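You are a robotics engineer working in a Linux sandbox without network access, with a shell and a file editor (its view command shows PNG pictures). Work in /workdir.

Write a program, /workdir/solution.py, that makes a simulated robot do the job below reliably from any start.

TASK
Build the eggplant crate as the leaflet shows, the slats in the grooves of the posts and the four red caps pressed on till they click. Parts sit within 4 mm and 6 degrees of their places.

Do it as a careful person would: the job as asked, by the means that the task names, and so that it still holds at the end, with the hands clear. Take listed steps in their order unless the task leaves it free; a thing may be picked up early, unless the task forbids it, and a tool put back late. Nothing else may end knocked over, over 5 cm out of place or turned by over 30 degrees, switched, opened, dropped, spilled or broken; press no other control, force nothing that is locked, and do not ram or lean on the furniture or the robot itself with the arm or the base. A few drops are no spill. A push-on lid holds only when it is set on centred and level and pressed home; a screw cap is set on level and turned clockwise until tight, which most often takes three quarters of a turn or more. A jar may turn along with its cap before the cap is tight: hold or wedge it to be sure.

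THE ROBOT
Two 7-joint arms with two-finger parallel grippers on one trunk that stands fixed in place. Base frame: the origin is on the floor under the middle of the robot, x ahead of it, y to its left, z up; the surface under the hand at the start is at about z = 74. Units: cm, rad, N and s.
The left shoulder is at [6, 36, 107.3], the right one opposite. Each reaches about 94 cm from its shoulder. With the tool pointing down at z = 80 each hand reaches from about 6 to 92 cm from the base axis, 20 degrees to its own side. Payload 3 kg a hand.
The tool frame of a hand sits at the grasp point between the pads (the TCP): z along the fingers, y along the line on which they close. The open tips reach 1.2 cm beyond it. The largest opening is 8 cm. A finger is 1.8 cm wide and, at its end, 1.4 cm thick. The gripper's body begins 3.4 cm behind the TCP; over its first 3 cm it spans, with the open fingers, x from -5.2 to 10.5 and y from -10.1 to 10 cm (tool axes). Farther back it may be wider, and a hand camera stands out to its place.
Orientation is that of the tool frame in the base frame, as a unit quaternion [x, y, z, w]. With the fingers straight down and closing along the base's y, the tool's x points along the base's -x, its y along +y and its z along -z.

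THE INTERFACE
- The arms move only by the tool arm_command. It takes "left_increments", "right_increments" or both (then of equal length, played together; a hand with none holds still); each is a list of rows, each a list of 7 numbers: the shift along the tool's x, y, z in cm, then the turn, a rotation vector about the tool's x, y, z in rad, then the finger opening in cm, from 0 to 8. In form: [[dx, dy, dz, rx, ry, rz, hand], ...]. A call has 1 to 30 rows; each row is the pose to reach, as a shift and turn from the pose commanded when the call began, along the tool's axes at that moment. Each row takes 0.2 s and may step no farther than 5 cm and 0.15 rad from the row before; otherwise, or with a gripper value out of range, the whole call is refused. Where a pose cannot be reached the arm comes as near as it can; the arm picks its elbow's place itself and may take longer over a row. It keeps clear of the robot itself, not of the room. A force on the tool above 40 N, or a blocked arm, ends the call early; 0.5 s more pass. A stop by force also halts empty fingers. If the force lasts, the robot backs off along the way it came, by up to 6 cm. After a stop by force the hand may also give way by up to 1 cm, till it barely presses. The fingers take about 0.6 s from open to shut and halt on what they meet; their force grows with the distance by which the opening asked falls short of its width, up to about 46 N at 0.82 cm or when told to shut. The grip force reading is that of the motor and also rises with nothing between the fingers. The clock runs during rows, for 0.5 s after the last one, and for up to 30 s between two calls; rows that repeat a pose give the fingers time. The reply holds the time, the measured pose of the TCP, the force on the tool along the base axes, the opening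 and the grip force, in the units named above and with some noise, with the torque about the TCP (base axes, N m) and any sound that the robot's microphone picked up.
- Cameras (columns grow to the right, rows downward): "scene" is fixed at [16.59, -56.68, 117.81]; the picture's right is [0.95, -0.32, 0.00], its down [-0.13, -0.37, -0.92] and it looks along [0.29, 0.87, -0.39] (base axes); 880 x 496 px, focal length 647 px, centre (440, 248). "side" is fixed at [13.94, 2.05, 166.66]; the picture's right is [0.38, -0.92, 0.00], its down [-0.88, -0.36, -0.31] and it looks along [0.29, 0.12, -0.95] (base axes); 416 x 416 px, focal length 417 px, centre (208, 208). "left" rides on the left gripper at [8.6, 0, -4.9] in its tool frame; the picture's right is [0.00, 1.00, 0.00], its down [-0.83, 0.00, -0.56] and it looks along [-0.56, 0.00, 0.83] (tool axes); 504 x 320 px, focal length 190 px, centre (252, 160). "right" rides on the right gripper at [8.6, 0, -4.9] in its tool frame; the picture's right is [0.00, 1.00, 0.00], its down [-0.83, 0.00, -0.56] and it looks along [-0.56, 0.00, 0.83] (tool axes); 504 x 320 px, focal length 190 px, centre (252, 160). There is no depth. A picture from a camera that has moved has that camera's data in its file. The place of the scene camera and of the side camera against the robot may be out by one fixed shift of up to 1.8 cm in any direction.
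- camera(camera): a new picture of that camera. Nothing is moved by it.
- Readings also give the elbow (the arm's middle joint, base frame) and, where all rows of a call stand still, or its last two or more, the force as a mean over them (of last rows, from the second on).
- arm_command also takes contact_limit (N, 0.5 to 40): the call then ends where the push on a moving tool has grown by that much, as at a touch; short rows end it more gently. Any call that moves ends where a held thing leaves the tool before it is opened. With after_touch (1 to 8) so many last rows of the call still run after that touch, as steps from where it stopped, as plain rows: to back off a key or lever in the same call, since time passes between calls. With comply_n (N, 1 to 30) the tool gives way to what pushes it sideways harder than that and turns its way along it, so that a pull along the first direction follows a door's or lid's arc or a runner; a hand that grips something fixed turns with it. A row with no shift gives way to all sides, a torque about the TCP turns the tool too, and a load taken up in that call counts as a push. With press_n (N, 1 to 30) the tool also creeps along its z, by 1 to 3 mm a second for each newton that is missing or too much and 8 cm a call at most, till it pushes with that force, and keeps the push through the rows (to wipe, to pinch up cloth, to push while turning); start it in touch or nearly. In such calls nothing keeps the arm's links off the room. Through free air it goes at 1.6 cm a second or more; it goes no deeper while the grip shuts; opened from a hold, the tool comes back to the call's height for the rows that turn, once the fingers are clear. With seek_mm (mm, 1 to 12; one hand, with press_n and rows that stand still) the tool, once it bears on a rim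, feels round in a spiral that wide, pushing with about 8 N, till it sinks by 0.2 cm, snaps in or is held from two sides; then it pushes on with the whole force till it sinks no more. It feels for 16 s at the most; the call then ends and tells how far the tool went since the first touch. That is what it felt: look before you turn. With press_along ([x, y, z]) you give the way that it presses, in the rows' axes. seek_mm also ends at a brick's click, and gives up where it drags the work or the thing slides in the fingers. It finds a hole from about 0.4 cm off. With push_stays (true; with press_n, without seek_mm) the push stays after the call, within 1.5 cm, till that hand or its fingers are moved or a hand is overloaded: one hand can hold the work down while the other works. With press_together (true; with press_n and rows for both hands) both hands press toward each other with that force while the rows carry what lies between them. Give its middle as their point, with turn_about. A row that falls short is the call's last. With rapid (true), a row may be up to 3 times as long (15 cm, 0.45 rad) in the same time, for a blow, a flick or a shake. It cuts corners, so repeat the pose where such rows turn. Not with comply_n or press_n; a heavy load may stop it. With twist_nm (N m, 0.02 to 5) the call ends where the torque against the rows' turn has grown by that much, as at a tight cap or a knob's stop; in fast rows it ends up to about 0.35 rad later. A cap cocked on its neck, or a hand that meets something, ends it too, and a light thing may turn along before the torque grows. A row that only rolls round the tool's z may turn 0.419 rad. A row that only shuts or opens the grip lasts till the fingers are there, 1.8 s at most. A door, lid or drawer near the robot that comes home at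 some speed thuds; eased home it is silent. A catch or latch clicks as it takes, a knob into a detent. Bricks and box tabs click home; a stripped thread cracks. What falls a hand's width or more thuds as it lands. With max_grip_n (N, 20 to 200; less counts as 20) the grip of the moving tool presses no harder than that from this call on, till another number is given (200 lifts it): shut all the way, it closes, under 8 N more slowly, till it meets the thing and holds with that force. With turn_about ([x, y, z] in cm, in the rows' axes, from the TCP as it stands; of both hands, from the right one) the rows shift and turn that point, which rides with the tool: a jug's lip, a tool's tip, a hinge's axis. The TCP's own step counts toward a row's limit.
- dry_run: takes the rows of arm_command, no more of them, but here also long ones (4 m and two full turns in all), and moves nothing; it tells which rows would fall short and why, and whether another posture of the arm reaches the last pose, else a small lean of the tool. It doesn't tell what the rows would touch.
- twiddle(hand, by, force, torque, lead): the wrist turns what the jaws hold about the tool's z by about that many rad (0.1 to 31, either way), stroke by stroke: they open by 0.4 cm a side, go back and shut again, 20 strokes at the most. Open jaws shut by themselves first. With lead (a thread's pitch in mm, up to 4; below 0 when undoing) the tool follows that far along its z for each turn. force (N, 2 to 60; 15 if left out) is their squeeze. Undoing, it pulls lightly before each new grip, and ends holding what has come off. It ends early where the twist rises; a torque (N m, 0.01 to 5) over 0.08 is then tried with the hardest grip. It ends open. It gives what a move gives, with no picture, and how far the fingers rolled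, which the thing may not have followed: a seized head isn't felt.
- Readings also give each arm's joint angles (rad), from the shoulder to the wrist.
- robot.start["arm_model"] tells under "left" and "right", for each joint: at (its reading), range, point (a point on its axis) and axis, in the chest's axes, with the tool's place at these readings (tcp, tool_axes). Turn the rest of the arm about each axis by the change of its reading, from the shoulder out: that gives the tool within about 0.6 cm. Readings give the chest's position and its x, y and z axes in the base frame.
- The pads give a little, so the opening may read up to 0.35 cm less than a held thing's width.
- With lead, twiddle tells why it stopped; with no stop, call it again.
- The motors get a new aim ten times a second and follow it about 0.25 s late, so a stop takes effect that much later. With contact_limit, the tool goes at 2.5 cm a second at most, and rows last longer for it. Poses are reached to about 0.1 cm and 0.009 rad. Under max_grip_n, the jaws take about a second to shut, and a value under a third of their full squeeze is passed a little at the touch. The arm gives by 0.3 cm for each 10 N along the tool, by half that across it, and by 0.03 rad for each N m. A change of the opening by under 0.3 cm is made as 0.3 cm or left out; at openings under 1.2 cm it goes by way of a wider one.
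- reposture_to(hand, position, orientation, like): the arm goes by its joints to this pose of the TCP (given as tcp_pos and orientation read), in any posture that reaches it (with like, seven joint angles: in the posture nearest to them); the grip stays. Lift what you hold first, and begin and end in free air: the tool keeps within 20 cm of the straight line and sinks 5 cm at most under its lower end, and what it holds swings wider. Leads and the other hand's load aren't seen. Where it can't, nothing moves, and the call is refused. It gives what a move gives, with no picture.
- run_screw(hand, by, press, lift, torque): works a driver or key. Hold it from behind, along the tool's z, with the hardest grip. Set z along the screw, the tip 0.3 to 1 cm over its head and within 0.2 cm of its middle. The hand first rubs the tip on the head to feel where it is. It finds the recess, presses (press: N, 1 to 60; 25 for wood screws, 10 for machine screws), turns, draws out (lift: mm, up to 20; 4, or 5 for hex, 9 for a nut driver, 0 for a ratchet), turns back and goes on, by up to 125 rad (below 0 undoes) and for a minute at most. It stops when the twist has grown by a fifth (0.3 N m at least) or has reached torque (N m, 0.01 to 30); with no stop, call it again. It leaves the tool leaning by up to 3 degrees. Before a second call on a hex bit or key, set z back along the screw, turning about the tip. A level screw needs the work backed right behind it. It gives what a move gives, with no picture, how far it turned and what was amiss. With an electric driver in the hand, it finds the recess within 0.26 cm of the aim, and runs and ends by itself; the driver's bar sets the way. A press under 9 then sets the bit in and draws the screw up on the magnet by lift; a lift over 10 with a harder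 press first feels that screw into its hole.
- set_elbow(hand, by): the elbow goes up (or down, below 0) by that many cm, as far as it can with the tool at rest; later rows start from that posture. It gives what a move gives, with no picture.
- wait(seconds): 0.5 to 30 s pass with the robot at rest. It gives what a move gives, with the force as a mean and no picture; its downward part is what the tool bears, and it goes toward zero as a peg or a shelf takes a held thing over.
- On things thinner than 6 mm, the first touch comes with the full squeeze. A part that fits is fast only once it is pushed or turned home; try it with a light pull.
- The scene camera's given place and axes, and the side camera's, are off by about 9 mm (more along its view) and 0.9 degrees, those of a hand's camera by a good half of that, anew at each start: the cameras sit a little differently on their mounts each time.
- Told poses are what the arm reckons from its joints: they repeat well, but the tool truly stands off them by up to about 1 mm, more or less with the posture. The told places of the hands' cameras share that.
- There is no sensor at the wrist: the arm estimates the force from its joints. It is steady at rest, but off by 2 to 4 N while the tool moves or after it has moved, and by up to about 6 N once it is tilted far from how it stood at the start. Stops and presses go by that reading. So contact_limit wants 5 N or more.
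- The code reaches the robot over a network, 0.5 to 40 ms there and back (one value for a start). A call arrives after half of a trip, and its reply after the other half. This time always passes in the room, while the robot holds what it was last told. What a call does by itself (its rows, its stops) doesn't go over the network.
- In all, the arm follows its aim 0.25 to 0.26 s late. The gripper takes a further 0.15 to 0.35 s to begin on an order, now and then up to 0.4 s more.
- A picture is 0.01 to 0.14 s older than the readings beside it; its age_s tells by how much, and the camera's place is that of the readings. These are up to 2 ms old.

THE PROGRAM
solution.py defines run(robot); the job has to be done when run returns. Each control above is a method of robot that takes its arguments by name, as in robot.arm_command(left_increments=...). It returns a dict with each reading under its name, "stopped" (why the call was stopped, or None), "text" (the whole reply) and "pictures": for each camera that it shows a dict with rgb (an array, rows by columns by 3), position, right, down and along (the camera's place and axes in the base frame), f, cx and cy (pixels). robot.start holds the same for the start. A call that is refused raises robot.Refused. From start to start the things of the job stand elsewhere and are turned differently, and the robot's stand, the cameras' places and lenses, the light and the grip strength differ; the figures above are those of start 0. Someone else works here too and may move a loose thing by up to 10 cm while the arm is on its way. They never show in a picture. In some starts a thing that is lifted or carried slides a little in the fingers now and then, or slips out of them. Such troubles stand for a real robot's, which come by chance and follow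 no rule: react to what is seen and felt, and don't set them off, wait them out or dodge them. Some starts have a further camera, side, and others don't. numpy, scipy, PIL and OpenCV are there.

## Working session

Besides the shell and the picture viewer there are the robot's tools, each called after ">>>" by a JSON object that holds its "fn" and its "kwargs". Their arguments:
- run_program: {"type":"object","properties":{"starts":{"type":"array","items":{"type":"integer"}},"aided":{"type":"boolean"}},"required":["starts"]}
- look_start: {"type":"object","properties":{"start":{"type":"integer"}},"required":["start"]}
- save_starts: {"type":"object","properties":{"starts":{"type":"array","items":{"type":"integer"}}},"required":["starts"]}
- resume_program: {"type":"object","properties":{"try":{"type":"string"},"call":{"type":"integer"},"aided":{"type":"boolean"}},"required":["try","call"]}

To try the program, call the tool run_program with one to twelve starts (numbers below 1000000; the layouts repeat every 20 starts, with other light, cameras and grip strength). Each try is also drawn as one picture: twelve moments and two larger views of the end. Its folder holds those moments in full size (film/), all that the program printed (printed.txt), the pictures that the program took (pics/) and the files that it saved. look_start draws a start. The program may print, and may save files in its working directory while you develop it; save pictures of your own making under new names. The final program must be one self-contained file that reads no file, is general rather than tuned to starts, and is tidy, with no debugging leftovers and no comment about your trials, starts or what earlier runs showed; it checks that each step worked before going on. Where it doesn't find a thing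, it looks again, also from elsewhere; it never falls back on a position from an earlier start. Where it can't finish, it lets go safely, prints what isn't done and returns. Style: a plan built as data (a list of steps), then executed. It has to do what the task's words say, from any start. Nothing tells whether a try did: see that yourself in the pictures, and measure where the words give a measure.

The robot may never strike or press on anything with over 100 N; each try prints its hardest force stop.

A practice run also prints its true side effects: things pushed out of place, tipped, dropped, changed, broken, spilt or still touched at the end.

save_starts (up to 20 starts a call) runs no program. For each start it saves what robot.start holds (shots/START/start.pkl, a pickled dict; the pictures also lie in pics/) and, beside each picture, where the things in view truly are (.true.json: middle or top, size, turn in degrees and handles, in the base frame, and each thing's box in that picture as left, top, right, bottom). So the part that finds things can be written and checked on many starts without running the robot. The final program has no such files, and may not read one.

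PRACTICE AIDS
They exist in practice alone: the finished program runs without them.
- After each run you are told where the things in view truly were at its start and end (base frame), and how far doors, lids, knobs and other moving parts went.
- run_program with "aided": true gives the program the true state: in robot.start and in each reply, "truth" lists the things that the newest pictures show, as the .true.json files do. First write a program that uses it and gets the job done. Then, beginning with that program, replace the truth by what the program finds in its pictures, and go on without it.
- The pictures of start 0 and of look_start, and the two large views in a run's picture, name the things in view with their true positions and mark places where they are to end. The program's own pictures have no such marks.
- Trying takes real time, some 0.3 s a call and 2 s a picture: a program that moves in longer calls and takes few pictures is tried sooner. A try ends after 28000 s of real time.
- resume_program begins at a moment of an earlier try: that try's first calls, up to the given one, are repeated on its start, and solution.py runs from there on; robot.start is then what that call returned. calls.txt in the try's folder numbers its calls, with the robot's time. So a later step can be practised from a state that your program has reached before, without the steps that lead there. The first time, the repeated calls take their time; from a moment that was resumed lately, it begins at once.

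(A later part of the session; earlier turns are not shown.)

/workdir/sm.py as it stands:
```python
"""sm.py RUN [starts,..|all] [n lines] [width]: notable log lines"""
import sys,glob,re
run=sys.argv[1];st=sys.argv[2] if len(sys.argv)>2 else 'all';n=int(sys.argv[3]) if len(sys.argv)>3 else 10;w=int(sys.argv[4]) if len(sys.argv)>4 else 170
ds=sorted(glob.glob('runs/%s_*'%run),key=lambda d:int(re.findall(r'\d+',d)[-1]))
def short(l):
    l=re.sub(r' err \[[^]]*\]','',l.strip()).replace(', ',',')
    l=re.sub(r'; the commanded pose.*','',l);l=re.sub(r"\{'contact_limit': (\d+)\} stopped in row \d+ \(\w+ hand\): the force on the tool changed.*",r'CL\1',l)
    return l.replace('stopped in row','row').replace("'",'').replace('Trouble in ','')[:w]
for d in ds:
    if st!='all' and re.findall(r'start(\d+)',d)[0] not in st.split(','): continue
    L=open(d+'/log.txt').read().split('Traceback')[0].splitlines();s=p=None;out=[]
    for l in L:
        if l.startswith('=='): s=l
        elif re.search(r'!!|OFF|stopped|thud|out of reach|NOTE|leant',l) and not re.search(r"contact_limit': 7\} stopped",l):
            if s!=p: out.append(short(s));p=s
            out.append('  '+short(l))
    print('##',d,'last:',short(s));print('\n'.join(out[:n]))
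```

```bash
cd /workdir && sed -n 1,430p parts/g_job.py
```

```text
# ------------------------------------------------------------------ knowing what is where

IN_RACK = (0.2, 0.2, 0.03, 0.02, 0.02, 0.05)
IN_SOCKET = (0.06, 0.06, 0.01, 0.005, 0.005, 0.04)
AS_GRIPPED = (0.5, 0.05, 0.5, 0.005, 0.012, 0.01)
IN_HAND = (0.5, 0.05, 0.5, 0.005, 0.1, 0.01)
IN_HAND_ROUGHLY = (0.5, 0.2, 0.5, 0.2, 0.1, 0.1)
ON_TABLE = (1.0, 1.0, 0.02, 0.005, 0.005, 0.2)
LOOSE = (0.5, 0.5, 0.5, 0.15, 0.15, 0.15)
FREE = (0.3, 0.3, 0.3, 0.05, 0.05, 0.05)
STILL = (0.1, 0.1, 0.1, 0.01, 0.01, 0.01)

PARKED = tool_pose(42, -42, 106, 50, -10)
HIGH_UP = [tool_pose(44, 18, 110, 0, 20), tool_pose(60, 18, 110, 0, 15)]
HOVER = 2.2                             # a load is measured this far over where it first meets its seat
ALL_ROUND = ((0, 10), (65, 20), (-60, 5), (-120, 10), (-180, 25))


class Scene:
    """The two arms, and what they have seen."""

    def __init__(self, robot):
        self.wall = np.array([0, 1.0, 52.0])        # its normal, and how far it is from the origin
        self.left, self.right = Arm(robot, 'left', self.wall), Arm(robot, 'right', self.wall)
        self.left.other, self.right.other = self.right, self.left
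        self.fixtures = {}          # floor, racks and leaflet by kind
        self.parts = []
        self.base = {}              # part -> the floor or rack that it stands in
        self.homes = {}             # slat rack -> where it stood at first
        self.seated = {}            # seat's name -> part
        self.edge = 45.0            # the x at which the table begins
        self.asides = itertools.cycle((0, -1, 1))       # a look that is repeated is taken from elsewhere
        self.level = TABLE          # the height that the hands keep above, higher while parts may lie anywhere
        self.surveyed = False

    def things(self, without=()):
        return [thing for thing in [*self.fixtures.values(), *self.parts] if thing not in without]

    def relief(self, *without):
        vice = [self.right.hand] if self.right.load else []
        return Relief(self.things((*without, self.left.load)) + vice, self.wall, self.level)

    def with_contents(self, thing):
        return [thing] + [part for part in self.parts if self.base.get(part) is thing]

    def missing(self):
        return [kind for kind, (count, _) in KIT.items() for _ in range(count - sum(part.kind == kind for part in self.parts))]

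    def in_crate(self, part):
        return (abs(apply(inv(self.fixtures['floor'].pose) @ part.pose, part.shape.points)[:, :2]) < (10.7, 7.4)).all(1).any()

    def on_table(self, points):
        """Whether something with these points lies safely on the free part of the table."""
        return points[:, 0].mean() > self.edge + 3 and 0 < (self.wall[2] - points[:, :2] @ self.wall[:2]).min() < WORK_WIDTH

    def astray(self, part):
        """Whether a part is anywhere but in a rack, in its seat or, if it is a cap, upright beside the crate."""
        return part not in self.base and (part.kind != 'cap' or lean_of(part.pose) > 10 or self.in_crate(part))

    def seat_pose(self, seat):
        """Where the seat is now: slats and caps go by the posts as these truly stand."""
        pose = self.fixtures[seat.base].pose @ seat.pose if seat.base else seat.pose
        posts = [self.seated[name].pose for name in seat.posts if name in self.seated]
        if len(posts) == 1 and seat.kind == 'cap':
            return posts[0] @ shift(z=POST_HEIGHT - CAP_DEPTH)
        if len(posts) == 2:
            a, b = (apply(inv(pose) @ post, (0, 0, POST_HEIGHT)) for post in posts)
            return pose @ upright(*(a + b)[:2] / 2, 0, np.degrees(np.arctan((b - a)[1] / (b - a)[0])))
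        return pose

    def upon(self, seat):
        """The filled seats whose parts are held by the part in this seat, or lie on it."""
        later = [other for other in SEATS[SEATS.index(seat) + 1:] if other.name in self.seated and other.posts]
        return [other for other in later if seat.name in other.posts or set(other.posts) <= set(seat.posts)]

    def pinned(self, part):
        """Whether a part can't have left its seat: it is a cap that has clicked, or another part keeps it there."""
        return any(self.seated.get(seat.name) is part and (part.kind == 'cap' or self.upon(seat)) for seat in SEATS)

    def sits_in(self, part, seat):
        middle = shift(*part.shape.middle)
        gaps = [apart(self.seat_pose(seat) @ twirl @ middle, part.pose @ middle) for twirl in seat.turns]
        return part.kind == seat.kind and any(distance < 0.35 and angle < 5.5 for distance, angle in gaps)

    # ---- looking

    def view_of(self, arm, point, distance, yaw, pitch):
        """A picture of the point from about this far and this way round, or None if the hand can't get there."""
        relief, axes = self.relief(), tool_pose(0, 0, 0, yaw, pitch)
        goal = shift(*(point - apply(axes @ MOUNT, (0, 0, distance)))) @ axes
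        hand, inward = arm.outline(8), unit(np.array([50, 20 * arm.sign]) - goal[:2, 3])
        for way in range(0, 15, 2):
            pose = shift(*way * inward) @ goal
            pose = raised(pose, max(relief.rise(apply(pose, hand), 2.5) + 2.5, 0))
            if arm.ease(pose) > 0.2 and relief.wall_gap(apply(pose, hand)) > 2.5 and arm.get_to(pose, relief, 8):
                return arm.look()
        return None

    def views_of(self, arm, point, distance, angles=ALL_ROUND, aside=0):
        return [view for view in [self.view_of(arm, point, distance, yaw + 20 * aside, pitch) for yaw, pitch in angles] if view]

    def watch(self):
        """Brings the right hand's camera to where it sees the left hand's load from the side."""
        arm, relief, load = self.right, self.relief(), self.left.load
        options = []
        for yaw, distance in itertools.product(range(0, 111, 10), (22, 25, 28, 31, 35)):
            axes = tool_pose(0, 0, 0, yaw, -35)
            pose = shift(*(load.middle - 1.5 * UP - apply(axes @ MOUNT, (0, 0, distance)))) @ axes
            options.append((distance / (abs(axes[:3, 0] @ self.left.pose[:3, 1]) + 0.3) + 0.05 * abs(yaw - 70), pose))
        with suppress(Trouble):
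            for _, pose in sorted(options, key=lambda option: option[0]) if not arm.load else ():
                roomy = arm.ease(pose) > 0.2 and relief.rise(apply(pose, arm.outline(8)), 1.5) < -2
                if roomy and arm.gap_to_other([raised(pose, z) for z in (0, 5, 10)], 8) > 3 and arm.get_to(pose, relief, 8, berth=2.5):
                    return

    def best_of(self, views, things, poses, play, reaches=(3, 2), far=0, pivot=None):
        """Fits things as one body, starting with the first at each of the poses; keeps the fit that the views bear out best."""
        pivot = shift(*things[0].shape.middle * (play in (LOOSE, FREE, STILL))) if pivot is None else pivot
        group, tried = Group(things, play, things[0].pose @ pivot), []
        for pose in poses:
            group.move_to(pose @ pivot)
            group.origin = group.pivot
            fit(views, [group], self.things(), reaches, far=far)
            share, length = support(views, things, self.things(), creases=True)
            share *= play != LOOSE or things[0].kind not in KIT or self.lies_free(things[0])
            tried.append(((share - 0.6) * length if share > 0.6 else share - 1, share, group.pivot))
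        _, share, pose = max(tried, key=lambda result: result[0])
        group.move_to(pose)
        return share

    def refine(self, views, part):
        """Measures a part in its rack; a post may face any of four ways."""
        turns = QUARTERS if part.kind == 'post' else (0,)
        return self.best_of(views, [part], [part.pose @ turn('z', angle) for angle in turns], IN_RACK)

    def locate(self, views, fixture):
        """Measures the floor or a rack with what stands in it, and tries round about if it isn't where it was thought to be."""
        things, pose = self.with_contents(fixture), fixture.pose
        share = self.best_of(views, things, [pose], STANDING, (4, 4, 3, 2), 8)
        for enough, steps in ((0.68, (0, -1.5, 1.5)), (0.45, range(-9, 10, 3))):
            if share < enough:
                poses = [shift(x, y) @ pose @ turn('z', yaw) for x in steps for y in steps for yaw in (0, -8, 8)]
                share = self.best_of(views, things, [fixture.pose] + poses, STANDING, (4, 3, 2), 12)

    def locate_leaflet(self, views):
        """Measures the leaflet, whose printed frame and long lower edge are easily mistaken."""
        leaflet = self.fixtures['leaflet']
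        for across, along, yaws in (((0,), range(-18, 19, 2), (0,)), ((0, -0.8, 0.8), (0, -0.8, 0.8), (0, -2.5, 2.5))):
            poses = [leaflet.pose @ shift(x, y) @ turn('z', yaw) for x in across for y in along for yaw in yaws]
            share = self.best_of(views, [leaflet], poses, STANDING, (6, 4, 3, 2))
        if share < 0.55:
            raise Trouble('the leaflet cannot be made out')

    def track(self, views, fixture):
        things = self.with_contents(fixture)
        fit(views, [Group(things, STANDING)], self.things(), (4, 3, 2), far=8)
        if support(views, things, self.things())[0] < 0.5:
            self.locate(views, fixture)
        if support(views, things, self.things())[0] < 0.5:
            raise Trouble(f'the {fixture.kind} is not where it was')

    def stands_flat(self, fixture):
        """Whether a look shows that the floor or a rack still stands on the table."""
        things, before = self.with_contents(fixture), fixture.pose
        share = self.best_of([self.left.look()], things, [before], LOOSE, (6, 4, 3, 2), 10)
        risen = apply(fixture.pose, fixture.shape.corners)[:, 2].max() - apply(before, fixture.shape.corners)[:, 2].max()
        Group(things, RIGID).move_to(before)
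        return share > 0.55 and risen < 0.8

    def side_view(self, fixture):
        """A picture from the right hand, with its camera's place set by the fixture."""
        view = self.right.look()
        view.lens = copy.copy(view.lens)
        fit([view], [Group(self.with_contents(fixture), RIGID)], self.things(), (4, 3, 2), view.lens, 6)
        return view

    def measure_load(self, own, side, firm):
        """Measures how the load sits in the fingers, from the hand's own view and from the side."""
        arm = self.left
        part, pivot, play = arm.load, inv(arm.hold), IN_HAND if firm else IN_HAND_ROUGHLY
        if self.best_of([own, side], [part], [part.pose], AS_GRIPPED if firm else play, (3, 2), 0, pivot) < 0.8:
            slides = [turn(axis, angle) for axis in ('y' if firm else 'xy') for angle in (0, *range(-51, 52, 6))]
            slides += [shift(x, 0, z) for x in (-0.6, 0, 0.6) for z in (-0.6, 0, 0.6)]
            first = part.pose
            self.best_of([own, side], [part], [own.tool @ slide @ arm.hold for slide in slides], play, (4, 3, 2), 8, pivot)
            self.best_of([own, side], [part], [first, part.pose], AS_GRIPPED if firm else play, (3, 2), 0, pivot)
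        arm.hold = inv(own.tool) @ part.pose

    # ---- the first look round

    def survey(self):
        if self.surveyed:
            return
        self.right.go(PARKED)
        self.right.trail, self.parts, self.base, views, aside = [], [], {}, [], next(self.asides)
        for pose in HIGH_UP:
            self.left.go(shift(y=7 * aside) @ pose, opening=8)
            views.append(self.left.look())
        balance(views)
        self.find_fixtures(views)
        floor = self.fixtures['floor']
        views += self.views_of(self.left, floor.pose[:3, 3], 22, ((0, 0), (70, 25), (-90, 0), (-180, 25), (-135, 0), (-45, 30)))
        for kind in RACKS:
            views += self.views_of(self.left, self.fixtures[kind].pose[:3, 3], 24, [(-20, 15)])
        if calibrate(views, [Group([floor], STANDING)], self.things()) < 0.7:
            raise Trouble('the floor cannot be made out')
        for kind in RACKS:
            self.locate(views, self.fixtures[kind])
        self.locate_leaflet(views)
        for part in self.parts:
            self.refine(views, part)
        overhead = Overhead(views)
        self.wall[:], self.edge = overhead.wall(self.fixtures['long rack'].pose[1, 3] + 5), overhead.near_edge()
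        self.homes = {self.fixtures[kind]: self.fixtures[kind].pose for kind in ('long rack', 'short rack')}
        self.find_caps(views)
        self.calibrate_right()
        self.surveyed = True

    def calibrate_right(self):
        rack = self.fixtures['short rack']
        self.left.travel(tool_pose(42, 34, 104), self.relief())
        views = self.views_of(self.right, rack.pose[:3, 3], 24, ((0, 0), (130, 20), (70, -20)))
        groups = [Group(self.with_contents(self.fixtures[kind]), RIGID) for kind in ('short rack', 'floor')]
        calibrate(views, groups, self.things())
        self.right.retrace()

    def find_fixtures(self, views):
        overhead = Overhead(views)
        free = np.ones(overhead.grid.shape[:2], bool)
        for kind, look in LOOKS.items():
            allowed = free
            if kind == 'leaflet':
                way = overhead.grid - self.fixtures['floor'].pose[:2, 3]
                allowed = (way[..., 0] > 5) & (way[..., 0] < 35) & (abs(way[..., 1]) < 25)
            _, pose = overhead.search(look, allowed, 1)[0]
            self.fixtures[kind] = Thing(kind, pose)
            free = free & (np.linalg.norm(overhead.grid - pose[:2, 3], axis=2) > 10)
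            for held, place in RACKS.get(kind, []):
                self.parts.append(Thing(held, pose @ place))
                self.base[self.parts[-1]] = self.fixtures[kind]
        self.wall[:] = overhead.wall(self.fixtures['long rack'].pose[1, 3] + 5)

    def find_caps(self, views):
        """Finds the caps that stand on the table or on the plate of the posts' rack by their colour."""
        leaflet = self.fixtures['leaflet']
        for view in views:
            _, _, stats, centres = cv2.connectedComponentsWithStats((colours(view)['red'] > 0.5).astype(np.uint8))
            for area, centre in zip(stats[1:, cv2.CC_STAT_AREA], centres[1:]):
                spot = view.on_level(centre, TABLE + 1.2)
                size = area * (apply(inv(view.pose), spot)[2] / view.focal) ** 2
                caps = [part for part in self.parts if part.kind == 'cap']
                if not 4 < size < 30 or view.covered(spot[None], [leaflet])[0] or any(np.linalg.norm(cap.middle - spot) < 2.6 for cap in caps):
                    continue
                cap = Thing('cap', np.eye(4))
                if self.best_of(views, [cap], [upright(*spot[:2], TABLE + 0.1, yaw) for yaw in (0, 30, 60)], LOOSE, (8, 6, 4, 3, 2)) > 0.55:
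                    self.settle(views, cap)
                    self.parts.append(cap)

    def settle(self, views, cap):
        """Sets a cap that stands nearly upright level on what is under it, unless the views speak against that."""
        if lean_of(cap.pose) < 12:
            leaning, share = cap.pose, support(views, [cap], self.things(), creases=True)[0]
            under = Relief(self.things([cap]), self.wall).rise(np.array([[*cap.pose[:2, 3], 0]]), 0)
            if self.best_of(views, [cap], [upright(*cap.pose[:2, 3], under, yaw_of(cap.pose))], STANDING) < share - 0.06 and lean_of(leaning) > 5:
                cap.pose = leaning

    # ---- looking again after a mishap

    def take_stock(self):
        """Checks that all is still where it was, and finds again what isn't."""
        arm, spot, aside = self.left, np.r_[self.left.pose[:2, 3], TABLE + 2], next(self.asides) if self.missing() else 0
        arm.go(raised(arm.aim, np.clip(104 - arm.aim[2, 3], 0, 6)), 1.5)
        self.right.retrace()
        self.level = TABLE + 14
        views = self.views_of(arm, spot, 26)
        for pose in HIGH_UP[:0 if self.right.load else 2]:
            arm.travel(pose, self.relief(), 8)
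            views.append(arm.look())
        self.drop_absent(views)
        for fixture in [None, *(self.fixtures[kind] for kind in ('floor', *RACKS))]:
            if self.missing():
                more = self.views_of(arm, fixture.middle, 28, aside=aside) if fixture else []
                self.search(more + views[-2:] if more else views)
        self.level = TABLE
        for part in [part for part in self.parts if part not in self.base and part is not self.right.load]:
            if self.astray(part):
                self.inspect(part)

    def drop_absent(self, views):
        """Measures floor and racks anew, and forgets the parts that aren't where they were."""
        for kind in ('floor', *RACKS):
            self.locate(views, self.fixtures[kind])
        for part in sorted(self.parts, key=lambda part: -part.pose[2, 3]):
            if part is self.right.load or self.pinned(part):
                continue
            before, middle = part.pose, shift(*part.shape.middle)
            leans = (0, -10, 10) if self.base.get(part) in self.homes else (0,)
            share = self.best_of(views, [part], [before @ turn('x', lean) for lean in leans], FREE)
            distance, angle = apart(before @ middle, part.pose @ middle)
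            part.pose = before
            if share < (0.5 if part in self.seated.values() else 0.62) or distance > 0.35 or angle > 6:
                self.forget(part)

    def note_seated(self, views, part, seat):
        self.base[part], in_crate = self.fixtures[seat.base], seat in SEATS
        if in_crate:
            self.seated[seat.name] = part
        pose = min((self.seat_pose(seat) @ twirl for twirl in seat.turns), key=lambda pose: apart(pose, part.pose)[1])
        self.best_of(views, [part], [pose if part.kind == 'post' else self.seat_pose(seat)], IN_SOCKET if in_crate else IN_RACK)

    def note_loose(self, part):
        self.base.pop(part, None)
        self.seated = {name: other for name, other in self.seated.items() if other is not part}

    def forget(self, part):
        self.parts.remove(part)
        self.note_loose(part)

    def search(self, views):
        """Searches the views for the missing parts; if there are several, each once more with the others in their places."""
        wanted = [Thing(kind, np.eye(4)) for kind in self.missing()]
        for part in wanted * min(len(wanted), 2):
            poses = [part.pose] if part in self.parts else []
            self.parts = [other for other in self.parts if other is not part]
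            poses += self.vacancies(part) + poses_along(edge_cloud(views, self.things(), KIT[part.kind][1]), part.kind, self.things())
            if poses and self.best_of(views, [part], poses, LOOSE, (4, 3, 2, 2)) > 0.55 and self.orient(views, part) > 0.68:
                self.parts.append(part)
                if part.kind == 'cap':
                    self.settle(views, part)

    def vacancies(self, part, within=np.inf):
        """The poses of the empty seats in the crate that the part could be in, as far as they are this near to it."""
        seats = [seat for seat in SEATS if seat.kind == part.kind and seat.name not in self.seated and set(seat.posts) <= set(self.seated)]
        return [pose for pose in map(self.seat_pose, seats) if np.linalg.norm(apply(pose, part.shape.middle) - part.middle) < within
                and overlap(part.shape, pose, self.things([part])) < 0.4]

    def orient(self, views, part):
        return self.best_of(views, [part], [part.pose @ twirl for twirl in MISTAKABLE[part.kind]], LOOSE, (3, 3, 2))

    def lies_free(self, part):
        return overlap(part.shape, part.pose, self.things([part])) < 0.4

    def inspect(self, part):
        """Measures a stray part from near by; it may turn out to have fallen into a seat."""
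        views = self.views_of(self.left, part.middle, 19)
        self.best_of(views, [part], [part.pose] + self.vacancies(part, 2), LOOSE, (4, 3, 2), 6)
        if self.orient(views, part) < 0.62:
            self.forget(part)
            return
        for seat in SEATS + rack_seats(part.kind):
            if part.kind != 'cap' and seat.name not in self.seated and self.sits_in(part, seat):
                self.note_seated(views, part, seat)


# ------------------------------------------------------------------ the job

Choice = namedtuple('Choice', 'cost part grip seat twirl', defaults=(np.inf, None, None, None, None))


class Job(Scene):
    def __init__(self, robot):
        super().__init__(robot)
        self.misses = []            # tool poses at which taking or setting has failed of late
        self.firm = True            # whether the left hand's load sits square in the fingers

    # ---- choosing

    def failed_before(self, tool):
        """What speaks against a tool pose at or near which things have failed; after twice it isn't tried again."""
        times = sum(np.exp(-distance / 3 - angle / 15) for distance, angle in (apart(tool, T) for T in self.misses))
        return 8 * times if times < 1.5 else np.inf

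    def destination(self, part, grip, seats, relief, limit=np.inf):
        """The best of the seats for a part that is held in this way."""
        best, yaw, corners = Choice(limit), coordinates(part.pose @ grip.tool)[3], hand_shape(round(grip.width + 1.2, 1)).corners
        for seat in [seat for seat in seats if seat.cost < limit and (grip.firm or not seat.base)]:
            pose = self.seat_pose(seat)
            for twirl in seat.turns:
                put = pose @ twirl @ grip.tool
                possible = seat.cost < best.cost and (corners @ put[2, :3]).min() + put[2, 3] + seat.may_fall > TABLE + 0.2
                cost = seat.cost + strain(self.left, put, seat.entry + HOVER) + self.failed_before(put) if possible else np.inf
                if cost < best.cost:
                    cost += abs(wrap(coordinates(put)[3] - yaw)) / 180 + seat.release(relief, put, grip.width + 1.2)[0]
                if cost < best.cost:
                    best = Choice(cost, part, grip, seat, twirl)
        return best

    def choose(self, parts, seats, any_grip=False):
        """The best way to take one of the parts and bring it to one of the seats."""
        best = Choice()
        for part in parts:
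            relief = self.relief(part)
            burden = 10 * relief.buries(part)
            for grip in loose_grips(part, self.relief()) if any_grip else GRIPS[part.kind]:
                if burden + grip.cost >= best.cost:
                    break
                take = part.pose @ grip.approach
                cost = burden + grip.cost + tightness(relief, apply(take, hand_skin(grip.opening)))
                if cost < best.cost and part.shape.depth(apply(grip.tool, BODY_SKIN)).max() < -0.4:
                    cost += strain(self.left, take, 7, 14) + self.failed_before(take)
                    choice = self.destination(part, grip, seats, relief, best.cost - cost) if cost < best.cost else Choice()
                    if choice.part:
                        best = choice._replace(cost=cost + choice.cost)
        return best

    def spare_seats(self, part):
        """Where a part can be put for the time being."""
        relief, seats = self.relief(part), []
        for seat in rack_seats(part.kind):
            points = apply(self.seat_pose(seat), part.shape.points)
            if self.relief(part, self.fixtures[seat.base]).rise(points, 0.5) < 0 and not (part in self.base and self.sits_in(part, seat)):
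                seats.append(seat)
        if part.kind in ('long slat', 'short slat', 'divider') and not self.right.load:
            seats += [Vice(part.kind, roll) for roll in (-90, -60, -120, -30)]
        for spot in relief.free_spots(part.shape.radius + 0.5, self.edge):
            for seat in table_seats(part.kind, spot):
                if part.kind == 'post':
                    again = seat.pose @ tool_pose(0, 0, 8.0, 0, -45)
                    seat.cost += min(tightness(relief, apply(raised(again, 0.6), hand_skin(3.7))) + strain(self.left, again), 12)
                seats.append(seat)
        return seats

    def ways_round(self, start, goal):
        """Two short ways (lists of x, y) from pose to pose that lead round the crate's front rather than over or behind it."""
        floor, ways = self.fixtures['floor'].pose, []
        behind = 0, 4 * np.sign(apply(inv(floor), self.fixtures['leaflet'].middle)[1])
        corners = [apply(floor, (a * 15, b * 12, 0)) for a, b in CORNERS]
        for stops in itertools.chain(*(itertools.permutations(corners, count) for count in range(3))):
```

```bash
cd /workdir && sed -n 430,826p parts/g_job.py
```

```text
        for stops in itertools.chain(*(itertools.permutations(corners, count) for count in range(3))):
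            ends = apply(inv(floor), [start[:3, 3], *stops, goal[:3, 3]])[:, :2]
            legs = [np.linspace(a, b, 30)[:, None] - behind for a, b in zip(ends, ends[1:])]
            over = [(abs(leg) < np.add(CORNER, [(-1, 3), (2, 6)])).all(2).sum(1).mean() for leg in legs]
            ways.append((np.linalg.norm(np.diff(ends, axis=0), axis=1) @ (1 + 2 * np.array(over)), [stop[:2] for stop in stops]))
        return [stops for _, stops in sorted(ways, key=lambda way: way[0])[:2]]

    # ---- taking and setting parts

    def grasp(self, thing, grip):
        """Looks at the thing from just over it and shuts the fingers on it. Gives its pose in the tool frame."""
        arm = self.left
        self.right.retrace()
        self.misses.append(thing.pose @ grip.approach)
        arm.travel(raised(thing.pose @ grip.approach, 5), self.relief(), grip.opening, onward=5)
        views, before = [arm.look()], thing.pose
        if thing.kind in RACKS:
            self.track(views, thing)
        elif thing in self.base:
            self.track(views, self.base[thing])
            self.refine(views, thing)
        elif self.astray(thing):
            self.best_of(views, [thing], [before], STILL)
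        else:
            self.best_of(views, [thing], [before], ON_TABLE, (4, 4, 3, 2), 12)
        if support(views, [thing], self.things())[0] < 0.48:
            thing.pose = before
            raise Trouble(f'the {thing.kind} is not where it was')
        goal = arm.true_to(thing.pose @ grip.approach)
        above, lowest = raised(goal, 3), raised(goal, -0.5 * grip.shallow)
        if not arm.move(line(arm.aim, above, 1.0) + [above] + line(above, lowest, 0.5), contact_limit=8):
            if not grip.shallow or arm.pose[2, 3] > goal[2, 3] + 0.15:
                raise Trouble(f'the fingers met something beside the {thing.kind}')
            arm.go(raised(arm.aim, 0.06))
        error = untwist(inv(arm.pose) @ thing.pose @ grip.approach)
        arm.grip(0)
        if arm.width < 0.45 or (grip.firm and abs(arm.width - grip.width) > 0.35):
            arm.grip(grip.opening)
            raise Trouble(f'the fingers missed the {thing.kind}')
        self.misses.pop()
        return twist(error * (1, 0, 1, 0, 1, 0)) @ inv(grip.tool)

    def take(self, part, grip):
        """Lifts a part, and sets it down again if it is jammed so that the crate or a rack comes along."""
        arm, spot = self.left, apply(part.pose @ grip.tool, [(0, 0, 0)]) * (1, 1, 0) + (0, 0, TABLE + 0.3)
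        under = [rack for rack in self.homes if self.astray(part) and depth_in([rack], spot)[0] > 0]
        under += [self.fixtures['floor']] * int(self.in_crate(part))
        arm.hold = self.grasp(part, grip)
        arm.load, self.firm = part, grip.firm
        self.note_loose(part)
        if self.right.load:
            self.right.load = None
            self.right.grip(2.6)
            self.right.go(VICE @ shift(z=-12), 2.0)
            self.right.trail = [PARKED]
            self.right.retrace()
        start = arm.aim
        arm.go(raised(start, 2.5), 0.6)
        if not all(self.stands_flat(fixture) for fixture in under):
            arm.go(start, 0.3, contact_limit=8)
            self.misses.append(start)
            self.let_go()
            raise Trouble(f'the {part.kind} is jammed')

    def let_go(self):
        """Opens the left hand and draws it up, at first along the faces of its fingers."""
        arm = self.left
        arm.load = None
        arm.grip(min(round(arm.width, 1) + 1.2, 8))
        clear = shift(*3 * unit(UP - arm.aim[2, 1] * arm.aim[:3, 1])) @ arm.aim
        arm.move(line(arm.aim, clear, 1.5) + line(clear, raised(clear, 3), 1.5))

    def line_up(self, seat, twirl):
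        """Brings the load over its seat and measures both, once more if it has turned in the fingers. Gives the tool's goal."""
        arm, base = self.left, self.fixtures[seat.base or 'floor']
        for _ in range(3):
            hold = arm.hold
            over = raised(self.seat_pose(seat) @ twirl @ inv(hold), seat.entry + HOVER)
            ways = self.ways_round(arm.aim, over) if seat.kind != 'post' else ()
            arm.travel(over, self.relief(), ways=ways, onward=seat.entry + HOVER - seat.may_fall)
            self.watch()
            own = arm.look()
            if seat.base:
                self.track([own], base)
            side = self.side_view(base) if seat.base else self.right.look()
            if seat.posts:
                fit([own, side], [Group([self.seated[name]], IN_SOCKET) for name in seat.posts], self.things(), (2, 2))
            self.measure_load(own, side, self.firm)
            if apart(hold, arm.hold)[1] < 6:
                return self.seat_pose(seat) @ twirl @ inv(arm.hold)
            self.right.retrace()
        raise Trouble(f'the {seat.kind} does not stay put in the fingers')

    def lower_into(self, seat, twirl):
        """Lowers the load into its seat. False if it stuck on the way, and has been lifted off again."""
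        arm, put = self.left, self.line_up(seat, twirl)
        relief, opening = self.relief(), round(arm.width + 1.2, 1)
        height = seat.release(relief, put, opening)[1]
        if seat in SEATS and relief.rise(apply(raised(put, height), hand_skin(opening)), 0.125) > 0.15:
            raise Trouble(f'the hand has no room to set the {seat.kind} in')
        way = max(seat.ways_in(self.seat_pose(seat), put), key=lambda way: (arm.ease(way[0]), arm.gap_to_other(way[:1], 0)))
        way = [raised(T, max(put[2, 3] + height - T[2, 3], 0)) for T in way]
        arm.go(arm.true_to(way[0]), 0.5)
        *way, goal = (arm.true_to(T) for T in [*way, raised(put, height)])
        poses = line(arm.aim, way[0]) + [T for a, b in zip(way, way[1:]) for T in line(a, b, 0.15)] + line(way[-1], goal, 0.5)
        arm.move(poses, contact_limit=9)

        def stuck():
            return seat.base and not arm.clicked and arm.pose[2, 3] - goal[2, 3] > (0.55 if seat.kind == 'cap' else 0.4)

        if stuck() and seat.kind in ('post', 'cap'):
            arm.move([arm.aim], press_n=12, seek_mm=3, press_along=arm.downward)
        if not stuck():
            return True
        arm.go(raised(way[0], 4), 0.5)
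        self.measure_load(arm.look(), self.side_view(self.fixtures[seat.base]), self.firm)
        self.right.retrace()
        return False

    def press_home(self):
        """Presses the held cap down, harder by steps, till it clicks."""
        arm = self.left
        if not arm.clicked:
            arm.move([arm.aim] * 10, press_n=30, press_along=arm.downward)
        if not arm.clicked:
            arm.go(raised(arm.aim, -0.6), 0.04, contact_limit=6)
        if not arm.clicked:
            arm.go(raised(arm.aim, -0.6), 0.2)
        return arm.clicked

    def set_in(self, seat, twirl):
        """Puts the load in the seat, and checks that it stays there. A post that was set in from the side is looked at from above."""
        arm, part = self.left, self.left.load
        if not any(self.lower_into(seat, twirl) for _ in range(3)):
            raise Trouble(f'the {seat.kind} does not go in')
        if seat.kind == 'cap' and seat.base and not self.press_home():
            raise Trouble('the cap did not click')
        self.let_go()
        part.pose = self.seat_pose(seat) @ twirl
        if not seat.base or (part.kind == 'post' and lean_of(arm.pose) < 155):
            self.take_stock()
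            return
        views = [arm.look()]
        if part.kind != 'cap':
            self.track(views, self.fixtures[seat.base])
            views.append(self.side_view(self.fixtures[seat.base]))
            if self.best_of(views, [part], [self.seat_pose(seat) @ twirl], FREE) < 0.6 or (seat in SEATS and not self.sits_in(part, seat)):
                raise Trouble(f'the {seat.kind} does not sit right')
        self.note_seated(views, part, seat)

    def hand_over(self, seat, twirl):
        """Gives the load to the right hand, which turns it on edge."""
        left, right, part = self.left, self.right, self.left.load
        right.retrace()
        left.travel(seat.pose @ twirl @ inv(left.hold), self.relief(), ways=self.ways_round(left.aim, seat.pose))
        right.go(seat.tool @ shift(z=-12))
        self.measure_load(left.look(), right.look(), self.firm)
        left.go(left.true_to(seat.pose @ twirl @ inv(left.hold)), 1.0)
        right.go(seat.tool @ shift(z=-4), 2.0, opening=2.6)
        if not right.go(right.true_to(seat.tool), 0.5, contact_limit=8):
            raise Trouble(f'the right hand met the {part.kind}')
        right.grip(0)
        if abs(right.width - 0.7) > 0.3:
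            right.grip(2.6)
            raise Trouble(f'the right hand missed the {part.kind}')
        right.load, right.hold = part, inv(seat.tool) @ seat.pose @ twirl
        self.let_go()
        right.go(VICE)

    def bring(self, choice):
        """Carries out a choice. False if there is none."""
        if not choice.part:
            return False
        if not self.left.load:
            self.take(choice.part, choice.grip)
        try:
            (self.hand_over if isinstance(choice.seat, Vice) else self.set_in)(choice.seat, choice.twirl)
        finally:
            if self.left.load:
                self.misses.append(self.seat_pose(choice.seat) @ choice.twirl @ choice.grip.tool)
        return True

    # ---- making room

    def slide(self, thing, goals):
        """Slides a rack over the table, or the divider along its slot, to the first of the goals for which the hand has room."""
        arm = self.left
        here, there = self.relief(*[thing][thing.kind in RACKS:]), self.relief(*self.with_contents(thing))

        def cost(grip, pose, relief):
            return tightness(relief, apply(pose @ grip.tool, hand_skin(grip.opening))) + strain(arm, pose @ grip.tool, 10)

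        grips = [(grip.cost + cost(grip, thing.pose, here) + self.failed_before(thing.pose @ grip.tool), grip) for grip in GRIPS[thing.kind]]
        grips = [(first, grip) for first, grip in grips if first < np.inf]
        for goal in goals if grips else ():
            total, grip = min(((first + cost(grip, goal, there), grip) for first, grip in grips), key=lambda option: option[0])
            if total < np.inf:
                step = inv(thing.pose) @ goal
                hold = self.grasp(thing, grip)
                arm.go(arm.true_to(thing.pose @ step @ inv(hold)), 0.4, contact_limit=15)
                Group(self.with_contents(thing), RIGID).move_to(arm.pose @ hold)
                self.let_go()
                self.track([arm.look()], self.base.get(thing, thing))
                return True
        return False

    def shift_divider(self, parts, seat, limit):
        """Slides the divider half out of its slot, for it stands in the hand's way to the short slats."""
        rack = self.fixtures['short rack']
        for divider in [part for part in self.with_contents(rack) if part.kind == 'divider' and seat.kind == 'short slat']:
            start, relief, options = divider.pose, self.relief(rack, divider), []
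            for x in (-4.6, 4.6):
                divider.pose = start @ shift(*(inv(start) @ rack.pose @ (x, 0, 0, 1))[:1])
                if relief.rise(apply(divider.pose, divider.shape.points), 0.5) < 0:
                    costs = [self.choose([part], [seat]).cost for part in parts]
                    options += [(np.minimum(costs, 20).sum(), divider.pose)] * int(min(costs) < limit - 1)
            divider.pose = start
            return self.slide(divider, [goal for _, goal in sorted(options, key=lambda option: option[0])])
        return False

    def rack_goals(self, rack, *without):
        """The poses to which a rack can slide, the nearest first."""
        relief, foot, options = self.relief(*self.with_contents(rack), *without), rack.shape.points + 0.2 * UP, []
        for x, y, yaw in itertools.product(range(-6, 7, 2), range(-7, 8), (0, -10, 10, -20, 20)):
            way = [shift(k * x, k * y) @ rack.pose @ turn('z', k * yaw) for k in (0.5, 1)]
            if all(relief.rise(points, 0.5) < 0 < relief.wall_gap(points) - 0.5 and self.on_table(points) for points in (apply(T, foot) for T in way)):
                options.append((np.hypot(x, y) + 0.12 * abs(yaw), way[-1]))
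        return [goal for _, goal in sorted(options, key=lambda option: option[0])]

    def pull_away(self, part):
        """Slides a slat rack away from a part that lies near it."""
        outline = cKDTree(apply(part.pose, part.shape.points)[:, :2])
        for rack in self.homes:
            def gap(pose):
                return min(outline.query(apply(pose, rack.shape.points)[:, :2])[0].min(), 7)
            goals = [goal for goal in self.rack_goals(rack, part) if gap(goal) > gap(rack.pose) + 2] if gap(rack.pose) < 5 else []
            if self.slide(rack, sorted(goals, key=lambda goal: -gap(goal))):
                self.take_stock()
                return True
        return False

    def shift_rack(self, rack, kind):
        """Slides the rack a little, to where the hand has room to take the parts of this kind."""
        arm, things = self.left, self.with_contents(rack)
        relief = self.relief(*things)

        def within_reach(goal):
            def roomy(tool):
                return tightness(relief, apply(tool, hand_skin(1.9))) == 0 and arm.ease(tool) > 0.2
            places = [goal @ inv(rack.pose) @ part.pose for part in things if part.kind == kind]
            return sum(any(roomy(place @ grip.tool) for grip in GRIPS[kind] if grip.cost < 0.6) for place in places)

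        goals, now = self.rack_goals(rack), within_reach(rack.pose)
        counts = sorted({sum(part.kind == kind for part in things), now + 1}, reverse=True)
        return self.slide(rack, (goal for count in counts if count > now for goal in goals if within_reach(goal) >= count))

    def drag(self, part, margin):
        """Drags a part under the fingertips, this far clear of other things, to where there is room to take it."""
        arm, relief, alone, flat = self.left, self.relief(part), Relief([part], self.wall), lying(part)
        points, hand, yaw = apply(part.pose, part.shape.points), hand_skin(1.2), heading(part)
        takes = [(flat.pose @ grip.approach, grip.opening) for grip in loose_grips(flat, Relief([flat], self.wall)) if grip.firm][:40:3]

        @lru_cache(maxsize=None)
        def clear(x, y):
            there = points + (x, y, 0)
            return self.on_table(there) and relief.rise(there, margin if np.hypot(x, y) > 3 else 0) < 0.25

        @lru_cache(maxsize=None)
        def roomy(x, y):
            return relief.rise(apply(shift(x, y) @ flat.pose, flat.shape.points), 0.5) < 0.1 and any(
                arm.ease(shift(x, y) @ take) > 0.6 and tightness(relief, apply(shift(x, y) @ take, hand_skin(opening + 1))) == 0
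                for take, opening in takes)

        for touch in touches(part, alone) if shortest_way(yaw, clear, roomy) else ():
            def passable(x, y):
                return clear(x, y) and strain(arm, shift(x, y) @ touch, 6) + tightness(relief, apply(shift(x, y) @ touch, hand)) < np.inf
            free = strain(arm, touch, 7, 14) + tightness(relief, apply(touch, hand)) < np.inf
            way = free and shortest_way(yaw, passable, roomy)
            if way:
                arm.travel(raised(touch, 3), self.relief(), 1.2, onward=3)
                if not arm.go(raised(touch, -1.5), 0.4, contact_limit=7):
                    arm.move([T @ arm.aim for T in way], press_n=10, press_along=arm.downward)
                    part.pose = shift(*(arm.pose - touch)[:2, 3]) @ part.pose
                self.take_stock()
                return True
        return False

    def unbuild(self, stray):
        """Takes one of the parts of the crate that bar the hand's way to a stray part back to its rack."""
        def within_reach(without):
            return any(strain(self.left, stray.pose @ grip.approach, 7, 14) < np.inf for grip in loose_grips(stray, self.relief(*without)))

        capped = [('post', *name[1:]) for name in self.seated if name[0] == 'cap']
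        slatted = [post for seat in SEATS if seat.name in self.seated for post in seat.posts]
        removable = [self.seated[seat.name] for seat in SEATS if seat.name in self.seated and not set(seat.posts) & set(capped)
                     and not (seat.name in slatted and capped)]
        if within_reach([]) or not within_reach(removable):
            return False
        for part in list(removable):
            others = [other for other in removable if other is not part]
            removable = others if within_reach(others) else removable
        held = [seat for seat in SEATS if self.seated.get(seat.name) in removable][-1]
        part = self.seated[[held, *self.upon(held)][-1].name]
        return self.bring(self.choose([part], [seat for seat in self.spare_seats(part) if seat.base]))

    # ---- the steps

    def fetch(self, parts, seat):
        """Takes one of some awkwardly placed parts to the seat, back to its rack, or a step nearer to that."""
        return any(self.bring(self.choose([part], [seat] * (part.kind == seat.kind) + self.spare_seats(part), any_grip=True))
                   for part in parts)

    def free(self, part):
        """Does one thing toward making room to take a stray part."""
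        return self.drag(part, 0.5) or self.unbuild(part) or self.pull_away(part) or self.drag(part, 0)

    def advance(self, seat):
        """Does one thing toward filling the seat: first of all it sees to the stray parts. False if nothing can be done."""
        strays = [part for part in self.parts if self.astray(part) and (part.kind != 'cap' or seat.kind == 'cap' or self.in_crate(part))]
        strays.sort(key=lambda part: (part.kind == 'post' and lean_of(part.pose) < 10, -part.middle[2]))
        if any(self.fetch([part], seat) or self.free(part) for part in strays):
            if len(strays) > 1 and not self.right.load:
                self.take_stock()
            return True
        if any(self.in_crate(part) for part in strays):
            return False
        parts = [part for part in self.parts if part.kind == seat.kind and part not in self.seated.values() and not self.astray(part)]
        choice = self.choose(parts, [seat])
        if choice.cost > 7 and parts and seat.kind.endswith('slat'):
            if self.shift_divider(parts, seat, choice.cost) or self.shift_rack(self.base[parts[0]], seat.kind):
                return True
        return self.bring(choice) or self.fetch(parts, seat) or any(self.free(part) for part in parts if part not in self.base)

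    def fit_part(self, seat):
        """Fills the seat, and before it any earlier one that has been emptied again."""
        for _ in range(14):
            empty = [other for other in SEATS[:SEATS.index(seat) + 1] if other.name not in self.seated]
            if not empty:
                self.misses = []
                return
            if not self.advance(empty[0]):
                break
        self.misses = []
        raise Trouble(f'no {empty[0].kind} can be brought to its place')

    def restore_racks(self):
        for rack, home in self.homes.items():
            distance, angle = apart(rack.pose, home)
            if distance > 2.5 or angle > 15:
                goals = [(np.dot(apart(goal, home), (1, 0.2)), goal) for goal in self.rack_goals(rack)]
                self.slide(rack, [goal for off, goal in sorted(goals, key=lambda option: option[0]) if off < distance + 0.2 * angle - 1])

    def clear_hands(self):
        self.right.retrace()
        self.left.travel(tool_pose(42, 25, 106), self.relief(), 8)

    def recover(self):
        """After a mishap: puts down what the left hand still holds, and looks at everything again."""
        arm, part = self.left, self.left.load
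        if part:
            arm.go(raised(arm.aim, 3), 1.0)
            self.right.retrace()
            grip = Grip(inv(arm.hold), np.eye(4), arm.width, arm.width + 1.2, 0, self.firm)
            seats = [seat for seat in self.spare_seats(part) if not (self.firm and isinstance(seat, Vice))]
            if not self.bring(self.destination(part, grip, seats, self.relief())):
                raise Trouble(f'there is no place to put the {part.kind}')
        if self.surveyed:
            self.take_stock()

    def give_up(self):
        """Sets down what the hands hold where they are, and tells what isn't done."""
        for arm in (self.left, self.right):
            with suppress(Trouble):
                if arm.load:
                    arm.go(raised(arm.aim, TABLE - arm.aim[2, 3]), 0.5, contact_limit=7)
                    arm.load = None
                    arm.grip(min(arm.width + 1.2, 8))
                    arm.go(raised(arm.aim, 12), 1.5)
        with suppress(Trouble):
            self.clear_hands()
        print('Not done:', ', '.join(seat.kind for seat in SEATS if seat.name not in self.seated) or 'clearing the hands')


def run(robot):
    job, mishaps, most_seated = Job(robot), 0, 0
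    while mishaps < MAX_MISHAPS:
        try:
            if mishaps:
                job.recover()
            for name, *arguments in PLAN:
                getattr(job, name)(*arguments)
            return
        except (Trouble, robot.Refused) as trouble:
            print('Mishap:', trouble)
            mishaps = 1 if len(job.seated) > most_seated else mishaps + 1
            most_seated = max(most_seated, len(job.seated))
    job.give_up()
```

```bash
cd /workdir && python sm.py 029 129 60 200 2>&1 | head -90; cat lg.py | head -30
```

```text
## runs/029_start129 last: == clear_hands #2985 t 6739
== survey #0 t 0
  truth #34 OFF long slat [60.0,55.5,77.0] d[6.5,45.8,0.0] tilt 0; OFF short slat [56.7,9.7,77.0] d[-0.1,6.8,0.0] tilt 0; OFF long slat [60.4,52.1,77.0] d[6.9,42.4,0.0] tilt 0; OFF short slat [56.7,6.3,
== fit_part (post,-1,-1) #42 t 489
  NOTE drop post row 1 of 18
  !! fit_part the post slipped out of the fingers
== take_stock #50 t 503
  truth #54 OFF corner post [52.3,17.4,80.1] d[-3.2,0.6,-3.8] tilt 0
  NOTE stock: missing [long slat,long slat] astray [(short slat,[56.8,9.7,77.0],180),(long slat,[61.2,45.4,77.0],0)]
== fit_part (post,-1,-1) #193 t 1408
  NOTE   choose 6.0 right hand w0.7   long slat (61.25 45.39 74.79|6.8 0.0 -0.1) at [61,45,77,7,-1,10] put [47,10,99,-87,10,-30] open 2.0 1.8s
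== hand_over right hand  #199 t 1419
  NOTE   choose 10.0 table w0.7   long slat (46.99 9.92 96.73|-90.1 -0.1 0.0) at [47,10,99,-90,0,0] put [70,46,76,-90,0,0] open 2.0 1.1s
  !! fit_part the long slat is not where it was
== take_stock #214 t 1451
  NOTE stock: missing [long slat,long slat,long slat] astray [(short slat,[56.8,9.8,77.1],179),(long slat,[47.0,9.9,98.9],0)]
== fit_part (post,-1,-1) #642 t 2316
  NOTE   choose 12.0 table w0.7   long slat (46.99 9.92 96.73|-90.1 -0.1 0.0) at [47,13,99,-90,20,0] put [65,53,76,-90,20,0] open 2.0 1.7s
  #666 l (65.59 52.36 80.29|-89.9 19.7 1.0) w 0.7 F [0.4,-0.8,0.4] ey 32  row 3 (left hand): the force on the tool passed its limit at 41 N (the readings are from after the stop)
  #667 l (65.59 52.46 80.17|-89.9 19.9 1.0) w 0.7 F [0.0,-1.8,2.7] ey 32 CL9
== take_stock #669 t 2388
  truth #674 OFF long slat [60.5,56.4,77.0] d[-4.5,6.9,0.8] tilt 0; OFF long slat [61.0,53.4,77.0] d[-4.0,3.9,0.8] tilt 11; OFF long slat [61.4,49.8,77.0] d[-3.6,0.3,0.8] tilt 0; OFF long slat [66.0,47.
  NOTE stock: missing [] astray [(short slat,[56.8,9.7,77.0],180),(long slat,[61.0,53.4,77.1],169),(long slat,[66.0,47.2,79.4],22),(long slat,[60.6,56.4,77.0],180),(long slat,[61.5,49.8,77.0],180)]
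== take_stock #749 t 2596
  NOTE stock: missing [] astray [(short slat,[56.8,9.7,77.0],180),(long slat,[61.0,53.4,77.0],169),(long slat,[66.1,47.2,79.4],22),(long slat,[60.6,56.4,77.0],180),(long slat,[61.5,49.8,77.0],180)]
  NOTE   choose 7.0 right hand w0.7   long slat (65.96 47.99 77.35|88.7 -22.2 3.0) at [66,47,79,-90,30,0] put [47,10,99,-88,8,-30] open 2.0 4.8s
== hand_over right hand  #834 t 2697
  NOTE   choose 12.9 table w0.7   long slat (47.11 9.92 96.79|89.9 -0.1 0.2) at [47,16,99,-90,-20,0] put [80,3,76,-30,-10,-17] open 2.0 3.5s
== take_stock #865 t 2782
  NOTE stock: missing [] astray [(short slat,[56.8,9.7,77.0],180),(long slat,[61.0,53.4,77.0],169),(long slat,[85.1,-0.1,76.2],0),(long slat,[60.6,56.4,77.0],180),(long slat,[61.5,49.7,77.0],180)]
== take_stock #957 t 2921
  NOTE stock: missing [] astray [(short slat,[56.8,9.8,77.0],180),(long slat,[61.0,53.4,77.1],169),(long slat,[85.1,-0.1,76.2],0),(long slat,[60.6,56.4,77.0],180),(long slat,[61.5,49.8,77.0],180)]
  NOTE choose: none [(long slat,(60.90 53.80 79.23|7.3 -0.2 168.9))]
== drag long slat  #1040 t 3030
  NOTE   choose 9.3 right hand w0.7   short slat (56.78 9.76 79.24|-0.3 -0.1 -180.0) at [56,10,78,0,0,10] put [47,7,100,-87,11,-30] open 2.0 1.2s
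== hand_over right hand  #1047 t 3044
  NOTE   choose 11.5 table w0.7   short slat (47.11 6.60 101.25|-90.2 -0.1 -179.9) at [47,6,99,-90,10,0] put [72,42,76,-90,10,0] open 2.0 1.0s
== take_stock #1079 t 3118
  truth #1084 OFF short slat [73.7,43.0,74.3] d[2.2,0.0,-1.9] tilt 90
  NOTE stock: missing [] astray [(long slat,[61.0,53.4,77.0],169),(long slat,[85.1,-0.1,76.2],0),(long slat,[60.5,56.4,77.0],180),(long slat,[61.5,49.7,77.0],180),(short slat,[73.7,43.0,74.4],89)]
== take_stock #1163 t 3216
  NOTE stock: missing [] astray [(long slat,[61.0,53.4,77.0],169),(long slat,[85.1,-0.1,76.2],0),(long slat,[60.5,56.4,77.0],180),(long slat,[61.5,49.7,77.0],180),(short slat,[73.7,43.0,74.4],90)]
  NOTE choose: none [(long slat,(60.93 53.80 79.18|7.3 -0.1 168.9))]
== drag long slat  #1246 t 3314
  NOTE choose: none [(long slat,(60.54 56.36 79.20|7.3 -0.1 -179.6))]
== drag long slat  #1246 t 3316
  NOTE   choose 6.0 rack w0.7   long slat (61.53 49.74 79.17|-172.7 0.1 -180.0) at [66,50,77,7,0,0] put [65,10,77,0,0,0] open 2.0 1.4s
  truth #1266 OFF long slat [54.7,9.8,76.6] d[0.3,0.0,-0.4] tilt 2
== take_stock #1267 t 3366
  NOTE stock: missing [] astray [(long slat,[60.9,53.4,77.1],171),(long slat,[85.2,-0.1,76.2],0),(long slat,[60.5,56.6,77.0],179),(short slat,[73.7,43.0,74.4],90),(long slat,[52.7,9.8,76.5],178)]
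  NOTE   choose 13.9 right hand w0.7   long slat (60.90 53.76 79.24|7.8 -0.1 171.2) at [55,53,78,0,0,0] put [46,16,100,-90,1,-30] open 2.0 2.0s
== hand_over right hand  #1361 t 3485
  truth #1369 OFF long slat [61.0,56.2,77.0] d[0.5,-0.4,0.0] tilt 11; LOAD d[0.03,-0.03,0.11] tilt 30/149.9
  NOTE   choose 12.2 table w0.7   long slat (46.88 9.88 101.15|-89.9 -0.1 -179.8) at [47,15,99,-90,20,0] put [56,49,76,-60,17,10] open 2.0 1.7s
  #1396 l (56.11 49.16 76.83|-60.0 20.6 0.1) w 0.7 F [0.3,1.3,0.7] ey 24 CL9
== take_stock #1398 t 3567
  NOTE stock: missing [] astray [(long slat,[85.1,-0.1,76.2],0),(short slat,[73.7,43.0,74.4],90),(long slat,[52.8,9.8,76.5],178),(long slat,[58.7,44.9,76.5],2),(long slat,[61.1,56.2,77.0],11)]
== take_stock #1485 t 3726
  NOTE stock: missing [] astray [(long slat,[85.1,-0.1,76.2],0),(short slat,[73.7,43.0,74.4],90),(long slat,[58.6,44.9,76.5],2),(long slat,[61.1,56.2,77.0],11),(long slat,[55.6,9.8,76.7],178)]
  NOTE choose: none [(long slat,(61.09 55.77 74.86|-0.2 -0.3 -11.4))]
== drag long slat  #1583 t 3859
"""lg.py RUN START from to [width] [pattern]: log lines between two call numbers"""
import sys,glob,re
d=glob.glob('runs/%s_start%s'%tuple(sys.argv[1:3]))+glob.glob('runs/%s_start%s_*'%tuple(sys.argv[1:3]));a,b=map(int,sys.argv[3:5]);w=int(sys.argv[5]) if len(sys.argv)>5 else 170
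k=0;c=0
for l in open(d[0]+'/log.txt').read().split('Traceback')[0].splitlines():
    m=re.search(r'#(\d+)',l);k=int(m.group(1)) if m else k
    if a<=k<=b and c<70 and (len(sys.argv)<7 or re.search(sys.argv[6],l)):
        l=re.sub(r' err \[[^]]*\]','',l.strip()).replace(', ',',');l=re.sub(r'; the commanded pose.*','',l)
        l=re.sub(r"\{'contact_limit': (\d+)\} stopped in row \d+ \(\w+ hand\): the force on the tool changed.*",r'STOP\1',l);l=re.sub(r"\{'contact_limit': (\d+)\}",r'',l)
        print(l.replace("'",'')[:w]);c+=1
```

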